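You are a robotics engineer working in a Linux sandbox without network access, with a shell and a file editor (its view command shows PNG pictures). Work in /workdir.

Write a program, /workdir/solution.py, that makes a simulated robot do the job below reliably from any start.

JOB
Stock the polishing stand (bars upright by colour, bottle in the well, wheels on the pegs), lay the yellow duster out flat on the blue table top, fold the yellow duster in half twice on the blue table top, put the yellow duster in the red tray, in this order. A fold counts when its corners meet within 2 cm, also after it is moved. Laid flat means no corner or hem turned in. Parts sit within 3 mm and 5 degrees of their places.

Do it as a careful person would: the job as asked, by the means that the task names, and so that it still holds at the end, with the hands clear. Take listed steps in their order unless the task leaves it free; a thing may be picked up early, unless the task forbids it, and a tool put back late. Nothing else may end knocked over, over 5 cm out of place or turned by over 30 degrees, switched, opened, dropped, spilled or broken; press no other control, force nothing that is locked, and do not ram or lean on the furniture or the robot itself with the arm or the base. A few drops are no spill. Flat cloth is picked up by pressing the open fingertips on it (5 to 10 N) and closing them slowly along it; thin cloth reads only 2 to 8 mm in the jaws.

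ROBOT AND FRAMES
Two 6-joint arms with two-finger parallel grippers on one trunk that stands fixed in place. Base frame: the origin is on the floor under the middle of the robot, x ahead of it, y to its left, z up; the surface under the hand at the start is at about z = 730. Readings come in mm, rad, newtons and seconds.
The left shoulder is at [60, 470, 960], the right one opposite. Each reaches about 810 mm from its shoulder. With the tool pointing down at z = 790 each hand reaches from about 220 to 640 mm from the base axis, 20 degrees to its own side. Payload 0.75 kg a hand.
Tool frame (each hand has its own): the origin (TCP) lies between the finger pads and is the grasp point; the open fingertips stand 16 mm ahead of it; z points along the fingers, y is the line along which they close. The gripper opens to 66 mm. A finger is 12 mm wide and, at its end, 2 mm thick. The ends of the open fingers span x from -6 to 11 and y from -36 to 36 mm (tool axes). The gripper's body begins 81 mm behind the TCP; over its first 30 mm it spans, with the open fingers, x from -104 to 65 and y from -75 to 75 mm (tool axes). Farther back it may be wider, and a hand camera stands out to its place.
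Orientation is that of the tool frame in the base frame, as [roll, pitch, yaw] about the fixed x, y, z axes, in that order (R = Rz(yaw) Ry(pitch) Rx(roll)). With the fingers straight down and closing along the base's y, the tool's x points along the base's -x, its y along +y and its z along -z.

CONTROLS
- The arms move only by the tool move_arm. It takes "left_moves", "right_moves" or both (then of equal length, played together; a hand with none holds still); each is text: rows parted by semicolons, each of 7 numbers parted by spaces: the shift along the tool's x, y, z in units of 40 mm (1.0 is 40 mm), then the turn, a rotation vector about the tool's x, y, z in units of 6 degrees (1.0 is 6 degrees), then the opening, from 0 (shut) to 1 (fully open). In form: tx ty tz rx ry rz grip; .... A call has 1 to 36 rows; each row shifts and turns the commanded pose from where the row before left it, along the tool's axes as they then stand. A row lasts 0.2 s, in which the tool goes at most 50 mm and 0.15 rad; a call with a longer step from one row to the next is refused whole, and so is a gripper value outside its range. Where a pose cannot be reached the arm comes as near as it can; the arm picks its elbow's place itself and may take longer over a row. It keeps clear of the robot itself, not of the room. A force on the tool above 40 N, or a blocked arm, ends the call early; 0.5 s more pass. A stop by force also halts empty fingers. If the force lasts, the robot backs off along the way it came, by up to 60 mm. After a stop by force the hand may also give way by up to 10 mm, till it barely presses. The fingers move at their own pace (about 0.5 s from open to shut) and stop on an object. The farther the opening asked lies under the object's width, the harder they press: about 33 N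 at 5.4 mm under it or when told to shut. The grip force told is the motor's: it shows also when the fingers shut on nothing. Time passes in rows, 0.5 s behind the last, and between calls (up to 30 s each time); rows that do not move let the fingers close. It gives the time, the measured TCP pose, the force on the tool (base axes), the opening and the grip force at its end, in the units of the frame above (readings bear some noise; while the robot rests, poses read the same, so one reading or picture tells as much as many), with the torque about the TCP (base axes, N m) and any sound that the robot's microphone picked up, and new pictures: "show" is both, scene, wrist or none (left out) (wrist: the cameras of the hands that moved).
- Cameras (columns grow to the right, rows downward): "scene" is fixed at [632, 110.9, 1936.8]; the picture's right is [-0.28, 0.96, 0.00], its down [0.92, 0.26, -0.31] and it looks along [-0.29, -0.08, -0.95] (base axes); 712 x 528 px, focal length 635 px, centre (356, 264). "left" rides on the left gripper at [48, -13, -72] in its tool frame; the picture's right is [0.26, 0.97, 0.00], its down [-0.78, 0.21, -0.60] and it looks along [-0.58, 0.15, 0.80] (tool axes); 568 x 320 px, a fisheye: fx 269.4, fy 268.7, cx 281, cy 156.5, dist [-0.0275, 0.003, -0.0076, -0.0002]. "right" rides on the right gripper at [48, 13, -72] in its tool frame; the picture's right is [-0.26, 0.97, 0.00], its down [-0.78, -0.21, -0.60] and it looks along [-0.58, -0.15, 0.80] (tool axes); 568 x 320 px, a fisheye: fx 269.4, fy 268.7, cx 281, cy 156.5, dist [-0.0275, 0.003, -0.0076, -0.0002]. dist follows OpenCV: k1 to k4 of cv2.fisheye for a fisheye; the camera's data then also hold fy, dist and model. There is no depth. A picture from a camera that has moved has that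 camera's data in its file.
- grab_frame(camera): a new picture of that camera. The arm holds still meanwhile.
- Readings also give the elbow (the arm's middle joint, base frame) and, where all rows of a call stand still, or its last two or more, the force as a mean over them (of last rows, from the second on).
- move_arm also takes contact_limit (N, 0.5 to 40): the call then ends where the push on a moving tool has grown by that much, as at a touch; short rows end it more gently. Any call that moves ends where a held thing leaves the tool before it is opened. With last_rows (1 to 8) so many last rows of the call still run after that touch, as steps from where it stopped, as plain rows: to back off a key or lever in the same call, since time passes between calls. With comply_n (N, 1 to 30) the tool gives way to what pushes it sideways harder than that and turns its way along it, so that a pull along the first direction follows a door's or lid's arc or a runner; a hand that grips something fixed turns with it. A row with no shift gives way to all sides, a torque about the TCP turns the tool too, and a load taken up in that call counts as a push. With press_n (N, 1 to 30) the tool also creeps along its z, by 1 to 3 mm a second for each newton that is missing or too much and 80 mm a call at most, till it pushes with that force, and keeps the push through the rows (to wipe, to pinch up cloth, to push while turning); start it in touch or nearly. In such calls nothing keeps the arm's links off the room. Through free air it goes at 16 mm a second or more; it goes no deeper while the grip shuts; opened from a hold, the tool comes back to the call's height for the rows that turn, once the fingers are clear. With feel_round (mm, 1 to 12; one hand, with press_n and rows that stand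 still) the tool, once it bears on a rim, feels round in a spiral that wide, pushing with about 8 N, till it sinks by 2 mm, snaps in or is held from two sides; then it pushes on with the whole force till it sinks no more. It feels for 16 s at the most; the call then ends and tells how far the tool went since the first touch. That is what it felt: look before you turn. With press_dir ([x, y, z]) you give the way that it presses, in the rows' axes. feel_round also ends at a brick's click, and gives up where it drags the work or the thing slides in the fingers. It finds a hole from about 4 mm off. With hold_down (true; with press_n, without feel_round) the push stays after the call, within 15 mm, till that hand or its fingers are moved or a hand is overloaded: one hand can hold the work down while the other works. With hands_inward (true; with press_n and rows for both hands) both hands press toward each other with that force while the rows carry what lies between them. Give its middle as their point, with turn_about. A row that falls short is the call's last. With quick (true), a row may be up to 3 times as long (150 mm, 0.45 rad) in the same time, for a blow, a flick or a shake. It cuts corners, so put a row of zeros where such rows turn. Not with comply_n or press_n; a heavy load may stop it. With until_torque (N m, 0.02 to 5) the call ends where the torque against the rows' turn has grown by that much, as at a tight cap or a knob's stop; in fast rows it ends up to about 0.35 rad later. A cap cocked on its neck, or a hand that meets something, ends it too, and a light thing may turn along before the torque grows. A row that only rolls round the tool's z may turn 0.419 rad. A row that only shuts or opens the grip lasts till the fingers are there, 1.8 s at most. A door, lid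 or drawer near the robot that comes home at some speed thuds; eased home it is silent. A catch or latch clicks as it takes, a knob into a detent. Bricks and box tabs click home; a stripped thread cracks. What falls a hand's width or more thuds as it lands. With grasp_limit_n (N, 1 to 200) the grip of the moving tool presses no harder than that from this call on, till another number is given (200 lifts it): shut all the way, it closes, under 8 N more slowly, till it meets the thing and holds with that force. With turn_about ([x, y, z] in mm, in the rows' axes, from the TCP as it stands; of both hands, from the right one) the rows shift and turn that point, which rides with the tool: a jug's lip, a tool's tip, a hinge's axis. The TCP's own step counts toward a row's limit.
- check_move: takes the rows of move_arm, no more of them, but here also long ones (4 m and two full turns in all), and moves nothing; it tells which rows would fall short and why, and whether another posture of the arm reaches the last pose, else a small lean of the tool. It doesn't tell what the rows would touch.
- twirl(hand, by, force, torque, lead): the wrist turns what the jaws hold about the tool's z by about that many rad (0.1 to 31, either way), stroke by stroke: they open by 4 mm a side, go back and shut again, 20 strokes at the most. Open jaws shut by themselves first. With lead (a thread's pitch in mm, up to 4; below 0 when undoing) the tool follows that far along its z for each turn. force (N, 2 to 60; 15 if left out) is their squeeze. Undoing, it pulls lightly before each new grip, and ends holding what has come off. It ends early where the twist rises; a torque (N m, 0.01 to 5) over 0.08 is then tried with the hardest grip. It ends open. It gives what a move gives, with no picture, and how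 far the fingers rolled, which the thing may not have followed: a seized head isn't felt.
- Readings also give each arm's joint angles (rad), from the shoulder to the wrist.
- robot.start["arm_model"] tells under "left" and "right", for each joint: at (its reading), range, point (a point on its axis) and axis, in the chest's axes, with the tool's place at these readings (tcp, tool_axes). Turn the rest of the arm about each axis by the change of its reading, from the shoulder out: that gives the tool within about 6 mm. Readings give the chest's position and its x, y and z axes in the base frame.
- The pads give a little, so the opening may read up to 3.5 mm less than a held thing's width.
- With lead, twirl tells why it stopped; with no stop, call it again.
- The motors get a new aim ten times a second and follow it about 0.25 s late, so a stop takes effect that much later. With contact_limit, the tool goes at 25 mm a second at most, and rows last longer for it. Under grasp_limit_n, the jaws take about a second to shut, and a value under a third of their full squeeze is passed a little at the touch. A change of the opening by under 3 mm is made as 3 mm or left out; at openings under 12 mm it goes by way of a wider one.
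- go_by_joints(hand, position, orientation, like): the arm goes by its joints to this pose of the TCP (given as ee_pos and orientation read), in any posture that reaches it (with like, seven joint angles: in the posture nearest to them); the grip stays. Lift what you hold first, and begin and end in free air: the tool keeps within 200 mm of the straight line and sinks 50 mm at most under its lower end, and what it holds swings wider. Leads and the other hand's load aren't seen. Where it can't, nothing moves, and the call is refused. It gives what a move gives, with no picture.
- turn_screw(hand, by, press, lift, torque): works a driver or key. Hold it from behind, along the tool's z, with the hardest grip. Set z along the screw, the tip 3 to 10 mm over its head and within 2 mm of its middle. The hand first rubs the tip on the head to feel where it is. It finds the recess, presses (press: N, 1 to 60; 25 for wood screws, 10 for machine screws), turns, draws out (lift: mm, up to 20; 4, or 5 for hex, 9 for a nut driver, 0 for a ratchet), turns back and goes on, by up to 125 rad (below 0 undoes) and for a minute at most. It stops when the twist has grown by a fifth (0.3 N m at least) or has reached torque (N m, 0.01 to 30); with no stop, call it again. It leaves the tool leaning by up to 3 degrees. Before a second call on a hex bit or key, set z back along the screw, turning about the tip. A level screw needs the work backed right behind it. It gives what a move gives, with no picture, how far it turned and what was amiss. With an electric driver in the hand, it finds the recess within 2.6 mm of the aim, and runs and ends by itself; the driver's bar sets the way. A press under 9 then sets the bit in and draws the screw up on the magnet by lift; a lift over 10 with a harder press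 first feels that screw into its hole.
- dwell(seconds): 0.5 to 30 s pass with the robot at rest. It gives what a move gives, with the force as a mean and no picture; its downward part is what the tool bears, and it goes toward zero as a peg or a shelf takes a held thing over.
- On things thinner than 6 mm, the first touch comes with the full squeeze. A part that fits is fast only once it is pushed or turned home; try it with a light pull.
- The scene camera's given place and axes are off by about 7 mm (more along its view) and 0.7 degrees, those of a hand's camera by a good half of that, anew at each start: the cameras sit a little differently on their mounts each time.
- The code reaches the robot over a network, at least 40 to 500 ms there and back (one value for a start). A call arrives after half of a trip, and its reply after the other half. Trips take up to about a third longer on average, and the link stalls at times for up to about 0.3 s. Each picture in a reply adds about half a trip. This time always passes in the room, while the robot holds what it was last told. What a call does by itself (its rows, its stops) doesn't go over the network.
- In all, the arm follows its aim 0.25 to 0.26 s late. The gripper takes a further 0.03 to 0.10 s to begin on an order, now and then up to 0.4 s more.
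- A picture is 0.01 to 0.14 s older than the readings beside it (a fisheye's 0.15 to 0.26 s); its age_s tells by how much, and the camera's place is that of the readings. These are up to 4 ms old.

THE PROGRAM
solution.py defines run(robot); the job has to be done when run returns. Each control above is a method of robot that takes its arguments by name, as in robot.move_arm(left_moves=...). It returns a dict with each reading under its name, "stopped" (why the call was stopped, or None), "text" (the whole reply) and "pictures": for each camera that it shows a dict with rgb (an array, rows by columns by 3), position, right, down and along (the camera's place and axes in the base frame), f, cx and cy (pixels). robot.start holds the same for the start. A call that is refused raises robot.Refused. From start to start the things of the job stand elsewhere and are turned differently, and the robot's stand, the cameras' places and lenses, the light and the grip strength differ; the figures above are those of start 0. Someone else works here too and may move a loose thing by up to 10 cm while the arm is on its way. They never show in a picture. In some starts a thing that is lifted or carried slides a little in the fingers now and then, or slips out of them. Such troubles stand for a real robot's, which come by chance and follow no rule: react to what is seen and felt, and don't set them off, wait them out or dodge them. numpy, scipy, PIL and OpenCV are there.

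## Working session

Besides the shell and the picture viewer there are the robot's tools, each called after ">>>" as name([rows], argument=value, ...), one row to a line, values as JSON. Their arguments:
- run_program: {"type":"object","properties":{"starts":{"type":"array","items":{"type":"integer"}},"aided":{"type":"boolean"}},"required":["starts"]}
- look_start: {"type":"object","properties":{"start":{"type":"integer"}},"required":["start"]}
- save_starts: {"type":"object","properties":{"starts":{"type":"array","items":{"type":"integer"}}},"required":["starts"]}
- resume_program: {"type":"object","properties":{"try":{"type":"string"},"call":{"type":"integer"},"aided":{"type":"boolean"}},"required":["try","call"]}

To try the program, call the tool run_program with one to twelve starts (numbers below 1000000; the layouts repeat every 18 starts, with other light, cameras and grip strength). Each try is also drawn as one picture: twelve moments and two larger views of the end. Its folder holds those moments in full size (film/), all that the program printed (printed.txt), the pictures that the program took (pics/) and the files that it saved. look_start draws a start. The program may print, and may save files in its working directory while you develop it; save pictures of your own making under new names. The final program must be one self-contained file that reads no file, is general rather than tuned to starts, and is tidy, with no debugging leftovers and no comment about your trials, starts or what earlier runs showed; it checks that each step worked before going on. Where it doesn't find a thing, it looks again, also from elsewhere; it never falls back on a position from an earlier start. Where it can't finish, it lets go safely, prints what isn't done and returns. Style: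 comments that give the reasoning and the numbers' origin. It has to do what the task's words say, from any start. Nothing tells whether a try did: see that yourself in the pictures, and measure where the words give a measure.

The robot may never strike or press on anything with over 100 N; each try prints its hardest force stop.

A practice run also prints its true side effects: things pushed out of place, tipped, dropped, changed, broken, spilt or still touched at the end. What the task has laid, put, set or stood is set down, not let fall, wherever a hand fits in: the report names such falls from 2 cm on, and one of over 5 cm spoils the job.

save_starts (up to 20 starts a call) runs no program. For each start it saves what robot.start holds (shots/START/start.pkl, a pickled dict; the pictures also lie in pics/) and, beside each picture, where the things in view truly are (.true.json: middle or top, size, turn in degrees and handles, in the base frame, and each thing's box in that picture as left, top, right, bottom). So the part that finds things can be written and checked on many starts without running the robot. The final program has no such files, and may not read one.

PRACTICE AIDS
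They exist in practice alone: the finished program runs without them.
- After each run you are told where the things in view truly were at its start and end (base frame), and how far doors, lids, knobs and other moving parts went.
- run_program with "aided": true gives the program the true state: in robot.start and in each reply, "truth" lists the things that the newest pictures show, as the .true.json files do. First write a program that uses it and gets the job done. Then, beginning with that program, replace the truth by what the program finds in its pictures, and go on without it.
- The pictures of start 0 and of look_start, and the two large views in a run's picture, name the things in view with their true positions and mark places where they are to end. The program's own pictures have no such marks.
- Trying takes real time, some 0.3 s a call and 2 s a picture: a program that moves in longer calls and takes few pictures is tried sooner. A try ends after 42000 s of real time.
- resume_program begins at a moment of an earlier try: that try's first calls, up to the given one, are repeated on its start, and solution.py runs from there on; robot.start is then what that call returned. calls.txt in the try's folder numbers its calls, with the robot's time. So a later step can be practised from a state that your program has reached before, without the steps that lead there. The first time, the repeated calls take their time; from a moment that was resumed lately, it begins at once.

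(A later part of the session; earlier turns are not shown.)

```bash
cd /workdir && ls && wc -l src/*
```

```text
__pycache__
b.sh
build.py
dev
kin0.py
mont.py
pics
runs
shots
solution.py
src
src_old1
src_old10
src_old2
src_old3
src_old4
src_old5
src_old6
src_old7
src_old8
src_old9
start0
v
zoom.py
   103 src/00_head.py
   218 src/10_arm.py
   219 src/20_vision.py
   296 src/30_world.py
   218 src/40_parts.py
    78 src/45_room.py
   365 src/50_stock.py
   232 src/55_cloth.py
   254 src/60_hands.py
   326 src/70_duster.py
   119 src/80_fold.py
    35 src/90_job.py
  2463 total
```

```bash
cd /workdir && cat src/80_fold.py src/90_job.py
```

```text
# ---------------------------------------------------------------- folding, and the tray

HALF = SIDE / 2
SPINE_SPAN = 46.0                       # a pinch this wide bends the duster sharply where the first fold is to be
OUTSIDE = 7.0                           # a finger that is to catch an edge sets down so far from it, for the camera's error
SKEW = -8 * DEG                         # laid so turned, the strip has its right end within the left hand's reach


class Folder(Spreader):

    def fold_across(self, cloth):
        """The first fold. Both hands lift the duster by its middle line, so that the halves hang down evenly
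        and no corner is bent in the jaws. Then they draw it back onto the table, with the hems trailing."""
        middle, ahead, _ = cloth.frame()
        corners = cloth.quad()
        right, left = (corners[np.argsort(side * corners @ left_of(ahead))[:2]].mean(0) for side in (1, -1))
        across = unit(left - right)
        centre, width = cloth.chord((left + right) / 2, across, 24)
        pair = self.best_pair(*(self.pinch_options(arm, centre + side * (width / 2 - 8) * across, across, (0,), SPINE_SPAN)
                                for arm, side in zip(self.arms, (1, -1))))
        if not pair:
            self.slide(cloth, -angle_of(ahead), self.bed - (5, 8))
            raise Lost
        # A little tension, and the slack that the duster lay with, keep the fold straight between the hands.
        apart = self.pinch_both(*pair[1:], SPINE_SPAN, together=True) + 4 + np.clip(0.7 * (SIDE - width), 0, 6)
        # At both ends of the strip there has to be room for a finger: beside the stand, and beside the tray's rim.
        end = np.array([PLATFORM_X + 110, np.clip(100, self.lane[0] + HALF + 37, self.lane[1] - HALF - 29)])
        hang, way = HALF - SPINE_SPAN / 2 + 3, rot_z(SKEW)[:2, 0]
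        # The hems touch down at once and are swept 60 mm along the table, so that they can't turn under.
        # Then the hands come down on the arc on which a chain that drags on the table is just taut.
        start = end + (hang + 60) * way
        lay = [(hang + 48, hang + 2), (hang, 0.86 * hang), (0.72 * hang, 0.72 * hang), (0.45 * hang, 0.56 * hang),
               (0.2 * hang, 0.32 * hang), (3, 22), (0, 9)]
        self.carry_both([at(middle, 0.6 * hang), at(middle, hang + 25), at(start, hang + 25)], apart, 15, yaw=SKEW)
        self.carry_both([at(end + step * way, height) for step, height in lay], apart, 14, yaw=SKEW)
        self.let_go(*self.arms)

    def straddle(self, arm, edge, inward, thickness, span=60.0):
        """Take all the layers at an edge: one finger pins them, while the other comes from outside and
        pushes them up into a ridge. A pinch from above would get the top layer only."""
        level = self.pinch_pose(arm, edge + (span / 2 - OUTSIDE) * inward, left_of(inward), span=span)
        if level is None:
            raise Lost
        # The inner finger stands on the pressed layers, and the outer one has to graze the table all the same.
        pin = at(edge + (span - OUTSIDE) * inward, thickness)
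        pose = self.pinning(pin, level.R, -inward, span, thickness)
        self.touch(arm, pose, span, PRESS)
        pin, widths = pin + arm.pose.p - pose.p, closing(span, 5)
        self.stroke(arm, [self.pinning(pin, level.R, -inward, max(width, 6), thickness) for width in widths], widths, PRESS)
        note("pinched", arm.name, pin - (0, 0, 730), tips(arm) - pin, arm.width)
        self.check_hold(arm)

    def fold_along(self, cloth):
        """The second fold: the left hand brings the strip's right end onto its left end."""
        arm, (middle, ahead, size) = self.left, cloth.frame()
        (edge, out), (end, way) = (cloth.end(side * left_of(ahead), size[0], middle, 90) for side in (-1, 1))
        self.straddle(arm, cloth.nearest(edge - 5 * ahead), -out, 2.4)
        # That may have drawn the strip along. The distance to its free end tells how much of it is in the jaws.
        end = end - 5 * ahead + self.duster(2 * LAYER).beyond(end, way) * way
        start, heading = tips(arm)[:2], heading_of(arm.pose)
        tab = SIDE - (end - start) @ way
        run, free = end - tab * way - start, HALF - tab
        # The hand tips over forward, so that the loose corners fall ahead of it and aren't bent back on the strip.
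        # It gives up its lean for that, which would straighten the wrist. On a higher arc the resting half would be dragged.
        lean, side = np.arcsin(arm.pose.R[:2, 2] @ rot_z(heading)[:2, 0]), -np.sign(cross(rot_z(heading)[:2, 0], way))
        arc = [(0.06, 29, 9), (0.25, 0.78 * free, 36), (0.45, 0.95 * free, 60), (0.6, 0.9 * free, 60), (0.78, 0.67 * free, 60),
               (0.95, 38, 47), (1, 18, 35)]
        rows = paced([(*tips(arm), 0), *((*at(start + part * run, height), 1.5 * pitch) for part, height, pitch in arc)], 13)[1:]
        leans = np.interp(np.arange(len(rows)), (0, 8), (lean, np.clip(lean, -5 * DEG, 5 * DEG)))
        note("tab", tab, run, lean / DEG)
        self.bear({arm: [tips_at(row[:3], heading, lean, side * row[3] / 1.5 * DEG) for row, lean in zip(rows, leans)]})
        # The lower finger stays while the jaws open. Then the upper one combs the end forward.
        upper, widths = arm.pose.R[:, 1] * np.sign(arm.pose.R[2, 1]), np.array([13.0, 22.0])
        self.play({arm: [arm.pose.moved(upper * width / 2) for width in widths]}, {arm: widths})
        self.go(arm, arm.pose.moved(np.r_[30 * way, 6]), arm.pose.moved(np.r_[50 * way, 25]), speed=10)
        self.go(arm, hovering(arm.pose, FLIGHT), speed=15)

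    def into_tray(self, cloth):
        """Take the packet by its open end, where the jaws keep the corners together, and draw it into the tray."""
        arm, (middle, ahead, size) = self.left, cloth.frame()
        edge, out = cloth.end(left_of(ahead), size[0], middle, 60)
        self.straddle(arm, cloth.nearest(edge), -out, 4.0)
        way, start = self.tray.R[:2, 1], tips(arm)[:2]
        end = self.tray.p[:2] + (10 + (start - middle) @ out) * way
        # Hung up, the layers would shift on each other. So the packet slides over the rim.
        self.carry(arm, [at(start, 45), at(start + 30 * out, 65), at(end - 50 * way, 60), at(end - 10 * way, 35), at(end, 20)],
                   heading_of(arm.pose) + angle_of(way) - angle_of(out), 12)
        # The ridge in the jaws has shifted them too. That goes back if one finger pins them while the other lets it down.
        self.press(arm, PRESS, 10)
        pin, level, widths = tips(arm) - np.r_[arm.width / 2 * way, 0], arm.pose.R, np.linspace(13, 53, 8)
        self.stroke(arm, [self.pinning(pin, level, way, width, 0.0) for width in widths], widths, PRESS)
        self.go(arm, hovering(arm.pose, FLIGHT), speed=15)

    def in_tray(self, cloth):
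        return np.abs(self.tray.inv()(np.c_[cloth.outline, np.zeros(len(cloth.outline))])[:, :2]).max() < TRAY_HALF

    def fold_and_stow(self, cloth):
        """Take the flat duster through both folds and into the tray. False if it has to be spread anew."""
        # Each step with the height at which the outline then lies, and the test that it has to pass.
        steps = [(self.fold_across, 2 * LAYER, lambda cloth: cloth.folded(SIDE)),
                 (self.fold_along, 3 * LAYER, lambda cloth: cloth.folded(HALF)),
                 (self.into_tray, 3 * LAYER + TRAY_FLOOR, lambda cloth: cloth.folded(HALF) and self.in_tray(cloth))]
        as_before = lambda cloth: cloth.flat(BLUNT + 4)
        for step, height, worked in steps:
            for _ in range(4):
                try:
                    step(cloth)
                except Lost:
                    note("LOST", step.__name__, [l.split(", in ")[1] for l in traceback.format_exc().split("\n") if ", in " in l][1:])
                    pass
                self.release()
                cloth = self.duster(height)
                report(self, step.__name__, cloth, worked(cloth))  # dbg
                if worked(cloth) or not as_before(cloth):
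                    break
            if not worked(cloth):
                return False
            as_before = worked
        return True
# ---------------------------------------------------------------- the job

def see_to_stand(world):
    """Stock the stand. Returns what isn't done."""
    try:
        world.stock()
    except Failed as reason:
        world.park()
        return [str(reason)]
    return []


def see_to_duster(world):
    """Spread, fold and stow the duster, anew if a fold comes out untidy. Returns what isn't done."""
    try:
        while not world.fold_and_stow(world.spread()):
            pass
    except (Failed, Lost):
        return ["the duster is not folded twice and in the tray"]
    return []


def run(robot):
    world = Folder(robot)
    try:
        world.calibrate()
        if not any(world.find_tray(world.look()) for _ in range(3)):
            raise Failed("the tray was not found")
        see_to_stand(world)
        # The duster has been swung about beside the stand, so that is checked once more in the end.
        undone = see_to_duster(world) + see_to_stand(world)
    except (Failed, robot.Refused) as reason:
        undone = ["the job: %s" % reason]
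    for words in undone:
        print("Not done:", words)
```

```bash
cd /workdir && cat src/00_head.py src/10_arm.py
```

```text
"""Stock the polishing stand, spread the duster, fold it twice and put it in the tray.

Lengths are mm, angles rad, poses in the base frame unless a name says otherwise.
"""
import copy
import itertools

import cv2
import numpy as np
from scipy.ndimage import gaussian_filter1d, map_coordinates
from scipy.optimize import least_squares
from scipy.spatial.transform import Rotation

TABLE_Z = 730.0
TABLE_HALF = np.array([240.0, 500.0])
PLATFORM_X, PLATFORM_Z = 182.0, 836.0   # front edge and top of the slab that carries the arms
TIP = 16.0                              # the fingertips stand this far ahead of the TCP
FULL_OPEN = 66.0
UP = np.array([0.0, 0.0, 1.0])
DOWN = np.diag([-1.0, 1.0, -1.0])       # fingers down, closing along y, hand camera on the robot's side
DEG = np.pi / 180


class Failed(Exception):
    """A step could not be done."""


def rot_z(angle):
    c, s = np.cos(angle), np.sin(angle)
    return np.array([[c, -s, 0.0], [s, c, 0.0], [0.0, 0.0, 1.0]])


def rot_y(angle):
    c, s = np.cos(angle), np.sin(angle)
    return np.array([[c, 0.0, s], [0.0, 1.0, 0.0], [-s, 0.0, c]])


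def rot(vector):
    return cv2.Rodrigues(np.asarray(vector, float))[0]


def rotvec(matrix):
    return Rotation.from_matrix(matrix).as_rotvec()


def wrap(angle, period=2 * np.pi):
    return (angle + period / 2) % period - period / 2


def unit(vector):
    return vector / (np.linalg.norm(vector, axis=-1, keepdims=True) + 1e-12)


def norm(vector):
    return np.linalg.norm(vector, axis=-1)


def at(xy, height):
    """The point that lies `height` over the table at xy."""
    return np.array([xy[0], xy[1], TABLE_Z + height])


def hand_turn(yaw, lean=0.0):
    """Tool axes with the jaws level: `lean` swings the fingers from straight down toward heading `yaw`."""
    return rot_z(yaw) @ rot_y(-lean) @ DOWN


class Pose:
    """A rigid placement; `a * b` chains two, `a(points)` carries points into the outer frame."""

    def __init__(self, p=(0.0, 0.0, 0.0), R=np.eye(3)):
        self.p, self.R = np.array(p, float), np.array(R, float)

    def __mul__(self, other):
        return Pose(self(other.p), self.R @ other.R)

    def __call__(self, points):
        return np.asarray(points, float) @ self.R.T + self.p

    def inv(self):
        return Pose(-self.R.T @ self.p, self.R.T)

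    def moved(self, shift, turn=(0.0, 0.0, 0.0)):
        """Shifted, and turned about its own origin, along the outer axes."""
        return Pose(self.p + shift, rot(turn) @ self.R)

    def raised(self, height):
        return Pose(self.p + height * UP, self.R)

    def backed(self, distance):
        """Drawn back along its own z."""
        return Pose(self.p - distance * self.R[:, 2], self.R)

    def toward(self, other, part):
        return self.moved(part * (other.p - self.p), part * rotvec(other.R @ self.R.T))

    @property
    def yaw(self):
        return np.arctan2(self.R[1, 0], self.R[0, 0])


def on_table(x, y, yaw=0.0):
    return Pose((x, y, TABLE_Z), rot_z(yaw))
# ---------------------------------------------------------------- arms

ROW_MM, ROW_RAD = 48.0, 0.145           # just under what a row may do


class Arm:
    """One arm. Its joint angles are taken in the right arm's sense and always with the elbow up."""

    def __init__(self, name, start):
        self.name = name
        model = start["arm_model"][name]
        points, chest = np.array(model["point"]), np.array([0.0, 0.0, start["chest position"][2]])
        upper = points[3] - points[1]
        self.shoulder = points[1] + chest
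        self.upper, self.fore = norm(upper), norm(points[5] - points[3])
        self.hand = norm(np.array(model["tcp"]) - points[5])
        self.crook = np.arctan2(norm(upper[:2]), upper[2]) - model["at"][1]
        ranges = np.delete(np.array(model["range"]), 2, axis=0)
        # Stay off the joints' ends, off the stretched elbow and off the straight wrist.
        self.low = np.maximum(ranges[:, 0] + 0.08, [-9, -9, self.crook + 0.27, -2.0, 0.2, -9])
        self.high = np.minimum(ranges[:, 1] - 0.06, [9, 9, 2.75, 2.0, 9, 9])
        self.offset = np.zeros(6)       # true joint angles less their readings, found by calibration
        self.side = np.zeros(6)         # the way each joint last moved, -1 to 1
        self.slack = np.zeros(3)        # how far the aim lies inside what the hand presses on
        self.aim_R = DOWN.copy()        # rows are given in the commanded axes; they start straight down
        self.opening = FULL_OPEN
        self.read(start)

    def read(self, reply):
        turn = Rotation.from_euler("xyz", reply[self.name + "_orientation"]).as_matrix()
        self.read_pose = Pose(reply[self.name + "_ee_pos"], turn)
        self.read_q = self.solve(self.read_pose)
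        self.width = reply[self.name + "_width"]
        self.force = np.array(reply[self.name + "_contact_force"])

    @property
    def q(self):
        return self.read_q + self.offset

    @property
    def pose(self):
        return self.forward(self.q)

    def joints_at(self, q):
        """Elbow and wrist."""
        heading = rot_z(q[0])
        elbow = self.shoulder + heading @ rot_y(q[1] + self.crook)[:, 2] * self.upper
        return elbow, elbow + heading @ rot_y(q[1] + q[2])[:, 2] * self.fore

    def forward(self, q):
        R = rot_z(q[0]) @ rot_y(q[1] + q[2]) @ rot_z(q[3]) @ rot_y(q[4]) @ rot_z(q[5])
        return Pose(self.joints_at(q)[1] + self.hand * R[:, 2], R)

    def solve(self, pose):
        """Joint angles for a tool pose; beyond its reach the arm comes out stretched."""
        w = pose.p - self.hand * pose.R[:, 2] - self.shoulder
        cos_bend = (w @ w - self.upper ** 2 - self.fore ** 2) / (2 * self.upper * self.fore)
        bend = np.arccos(np.clip(cos_bend, -1, 1))
        slope = np.arctan2(np.hypot(w[0], w[1]), w[2])
        slope -= np.arctan2(self.fore * np.sin(bend), self.upper + self.fore * np.cos(bend))
        heading = np.arctan2(w[1], w[0])
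        M = (rot_z(heading) @ rot_y(slope + bend)).T @ pose.R
        return np.array([heading, slope - self.crook, bend + self.crook, np.arctan2(M[1, 2], M[0, 2]),
                         np.arccos(np.clip(M[2, 2], -1, 1)), np.arctan2(M[2, 1], -M[2, 0])])

    def room(self, pose):
        """How far the joint nearest to its limit stays off it; below zero the pose is out of reach."""
        q = self.solve(pose)
        return min((q - self.low).min(), (self.high - q).min())

    def play(self, q):
        """How far friction leaves each joint behind its aim: half the gap between the step responses
        in the two directions. It grows with the load, so at the shoulder with the wrist's reach."""
        reach = norm((self.joints_at(q)[1] - self.shoulder)[:2])
        return np.array([2.2, 2.5 + 0.028 * reach, 4.0, 2.0, 2.0, 1.0]) * 1e-3

    def aims(self, path):
        """Poses to command so that the true hand runs through `path`, friction allowed for."""
        last, side = self.q, self.side.copy()
        poses, sides = [self.forward(self.read_q + self.play(last) * side).moved(self.slack)], [side]
        for pose in path:
            q = np.clip(self.solve(pose), self.low - 0.05, self.high + 0.05)
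            side = np.clip(side + (q - last) / 1e-3, -1, 1)     # a step of 2 mrad counts as a reversal
            poses.append(self.forward(q - self.offset + self.play(q) * side))
            sides.append(side)
            last = q
        return poses, sides

    def swing(self, goal, here=None, speed=34.0):
        """A path through free air: the TCP on a straight line, the wrist unwinding as its joints must."""
        here = here or self.pose
        q0, q1 = self.solve(here), self.solve(goal)

        def along(part):
            by_joints = self.forward(q0 + part * (q1 - q0))
            return Pose(here.p + part * (goal.p - here.p), by_joints.R)

        steps = [along(part) for part in np.linspace(0, 1, 9)]
        if min(self.room(pose) for pose in steps[1:-1]) < min(0.0, self.room(here)):
            def along(part):
                return self.forward(q0 + part * (q1 - q0))
            steps = [along(part) for part in np.linspace(0, 1, 9)]
        return [along(part) for part in eased(rows_needed(steps, speed))]


def rows_needed(poses, speed):
    pairs = list(zip(poses, poses[1:]))
    return max(sum(norm(b.p - a.p) for a, b in pairs) / speed,
               sum(norm(rotvec(b.R @ a.R.T)) for a, b in pairs) / 0.11)


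def eased(rows):
    """Fractions of a way that takes `rows` rows at full speed, with a soft start and stop."""
    count = int(np.ceil(rows + (1.5 if rows > 1 else 0.5)))
    index = np.arange(count) + 0.5
    pace = np.minimum(1.0, np.minimum(index, count - index) / 1.5)
    return np.cumsum(pace) / pace.sum()


def line(start, goal, speed=30.0):
    """A straight path, `speed` mm a row at the most."""
    return [start.toward(goal, part) for part in eased(rows_needed([start, goal], speed))]


def through(poses, speed=30.0):
    return [pose for a, b in zip(poses, poses[1:]) for pose in line(a, b, speed)]


class Mover:
    """Plays paths of true tool poses on the robot."""

    def __init__(self, robot):
        self.robot = robot
        self.left, self.right = Arm("left", robot.start), Arm("right", robot.start)
        self.arms = (self.left, self.right)

    def other(self, arm):
        return self.left if arm is self.right else self.right

    def play(self, paths, openings=None, pressing=False, **options):
        """Run {arm: poses}. `openings` gives an arm one width, or one for each pose.

        With `pressing` the path ends against something. Returns why the robot stopped, or None.
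        """
        count = max(len(path) for path in paths.values())
        tracks = {}
        for arm, path in paths.items():
            widths = list(np.atleast_1d((openings or {}).get(arm, arm.opening)))
            widths += widths[-1:] * (count - len(widths))
            tracks[arm] = (*arm.aims(list(path) + [path[-1]] * (count - len(path))), widths)
        rows = {arm: [] for arm in paths}
        for i in range(count):
            pieces = max(max(norm(aims[i + 1].p - aims[i].p) / ROW_MM,
                             norm(rotvec(aims[i + 1].R @ aims[i].R.T)) / ROW_RAD)
                         for aims, _, _ in tracks.values())
            pieces = int(pieces / (3 if options.get("quick") else 1)) + 1
            for arm, (aims, sides, widths) in tracks.items():
                step = ((aims[i + 1].p - aims[i].p) / pieces, rotvec(aims[i + 1].R @ aims[i].R.T) / pieces)
                rows[arm] += [(*step, widths[i], sides[i + 1])] * pieces
        stopped = None
        for first in range(0, len(next(iter(rows.values()))), 36):
            stopped = self.send({arm: rows[arm][first:first + 36] for arm in paths}, options)
            if stopped:
                break
        for arm, path in paths.items():
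            short = path[-1].p[2] - arm.pose.p[2]
            arm.slack = min(0.0, short) * UP if pressing and not stopped else np.zeros(3)
        return stopped

    def send(self, rows, options):
        texts, turns = {}, {}
        for arm, steps in rows.items():
            R, lines, turns[arm] = arm.aim_R, [], []
            for shift, turn, width, _ in steps:
                numbers = [*(R.T @ shift / 40), *(R.T @ turn / (6 * DEG)), np.clip(width / FULL_OPEN, 0, 1)]
                lines.append(" ".join("%.5f" % number for number in numbers))
                R = rot(turn) @ R
                turns[arm].append(R)
            texts[arm.name + "_moves"] = ";".join(lines)
        reply = self.robot.move_arm(**texts, **options)
        for arm in self.arms:
            arm.read(reply)
        for arm, steps in rows.items():
            done = -1
            if reply["stopped"]:
                words = reply["stopped"].replace(":", " ").replace(",", " ").split()
                numbers = [int(b) for a, b in zip(words, words[1:]) if a == "row" and b.isdigit()]
                done = min(numbers[0], len(steps)) - 1 if numbers else -1
            arm.aim_R, arm.opening, arm.side = turns[arm][done], steps[done][2], steps[done][3]
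            if norm(rotvec(arm.aim_R @ arm.read_pose.R.T)) > 5 * DEG:
                arm.aim_R = arm.read_pose.R     # the robot has taken its aim back to where it stands
        return reply["stopped"]

    def go(self, arm, *goals, speed=30.0, opening=None, **options):
        """Straight lines through the goals."""
        openings = None if opening is None else {arm: opening}
        return self.play({arm: through([arm.pose, *goals], speed)}, openings, **options)

    def hold_still(self, openings, rows=1, **options):
        """Rows without motion, in which the fingers go to {arm: width, or one width for each row}."""
        steps = {arm: [(np.zeros(3), np.zeros(3), width, arm.side) for width in np.resize(widths, rows)]
                 for arm, widths in openings.items()}
        return self.send(steps, options)

    def press(self, arm, force, way):
        """Creep straight down, by about `way` mm, till the hand pushes with `force`."""
        rows = min(36, int(max(0.0, way) / 3.2) + 4)        # through the air it creeps 16 mm a second
        self.play({arm: [arm.pose.raised(-1.5)] * rows}, pressing=True,
                  press_n=force, press_dir=list(arm.aim_R.T @ -UP))

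    def settle(self, goals, within=1.2, tries=3):
        """Correct what friction has left between the hands and their goals."""
        for _ in range(tries):
            off = {arm: [goal] for arm, goal in goals.items()
                   if norm((arm.pose.p - goal.p) * [1, 1, 0.5]) > within}
            if not off:
                return
            self.play(off)
```

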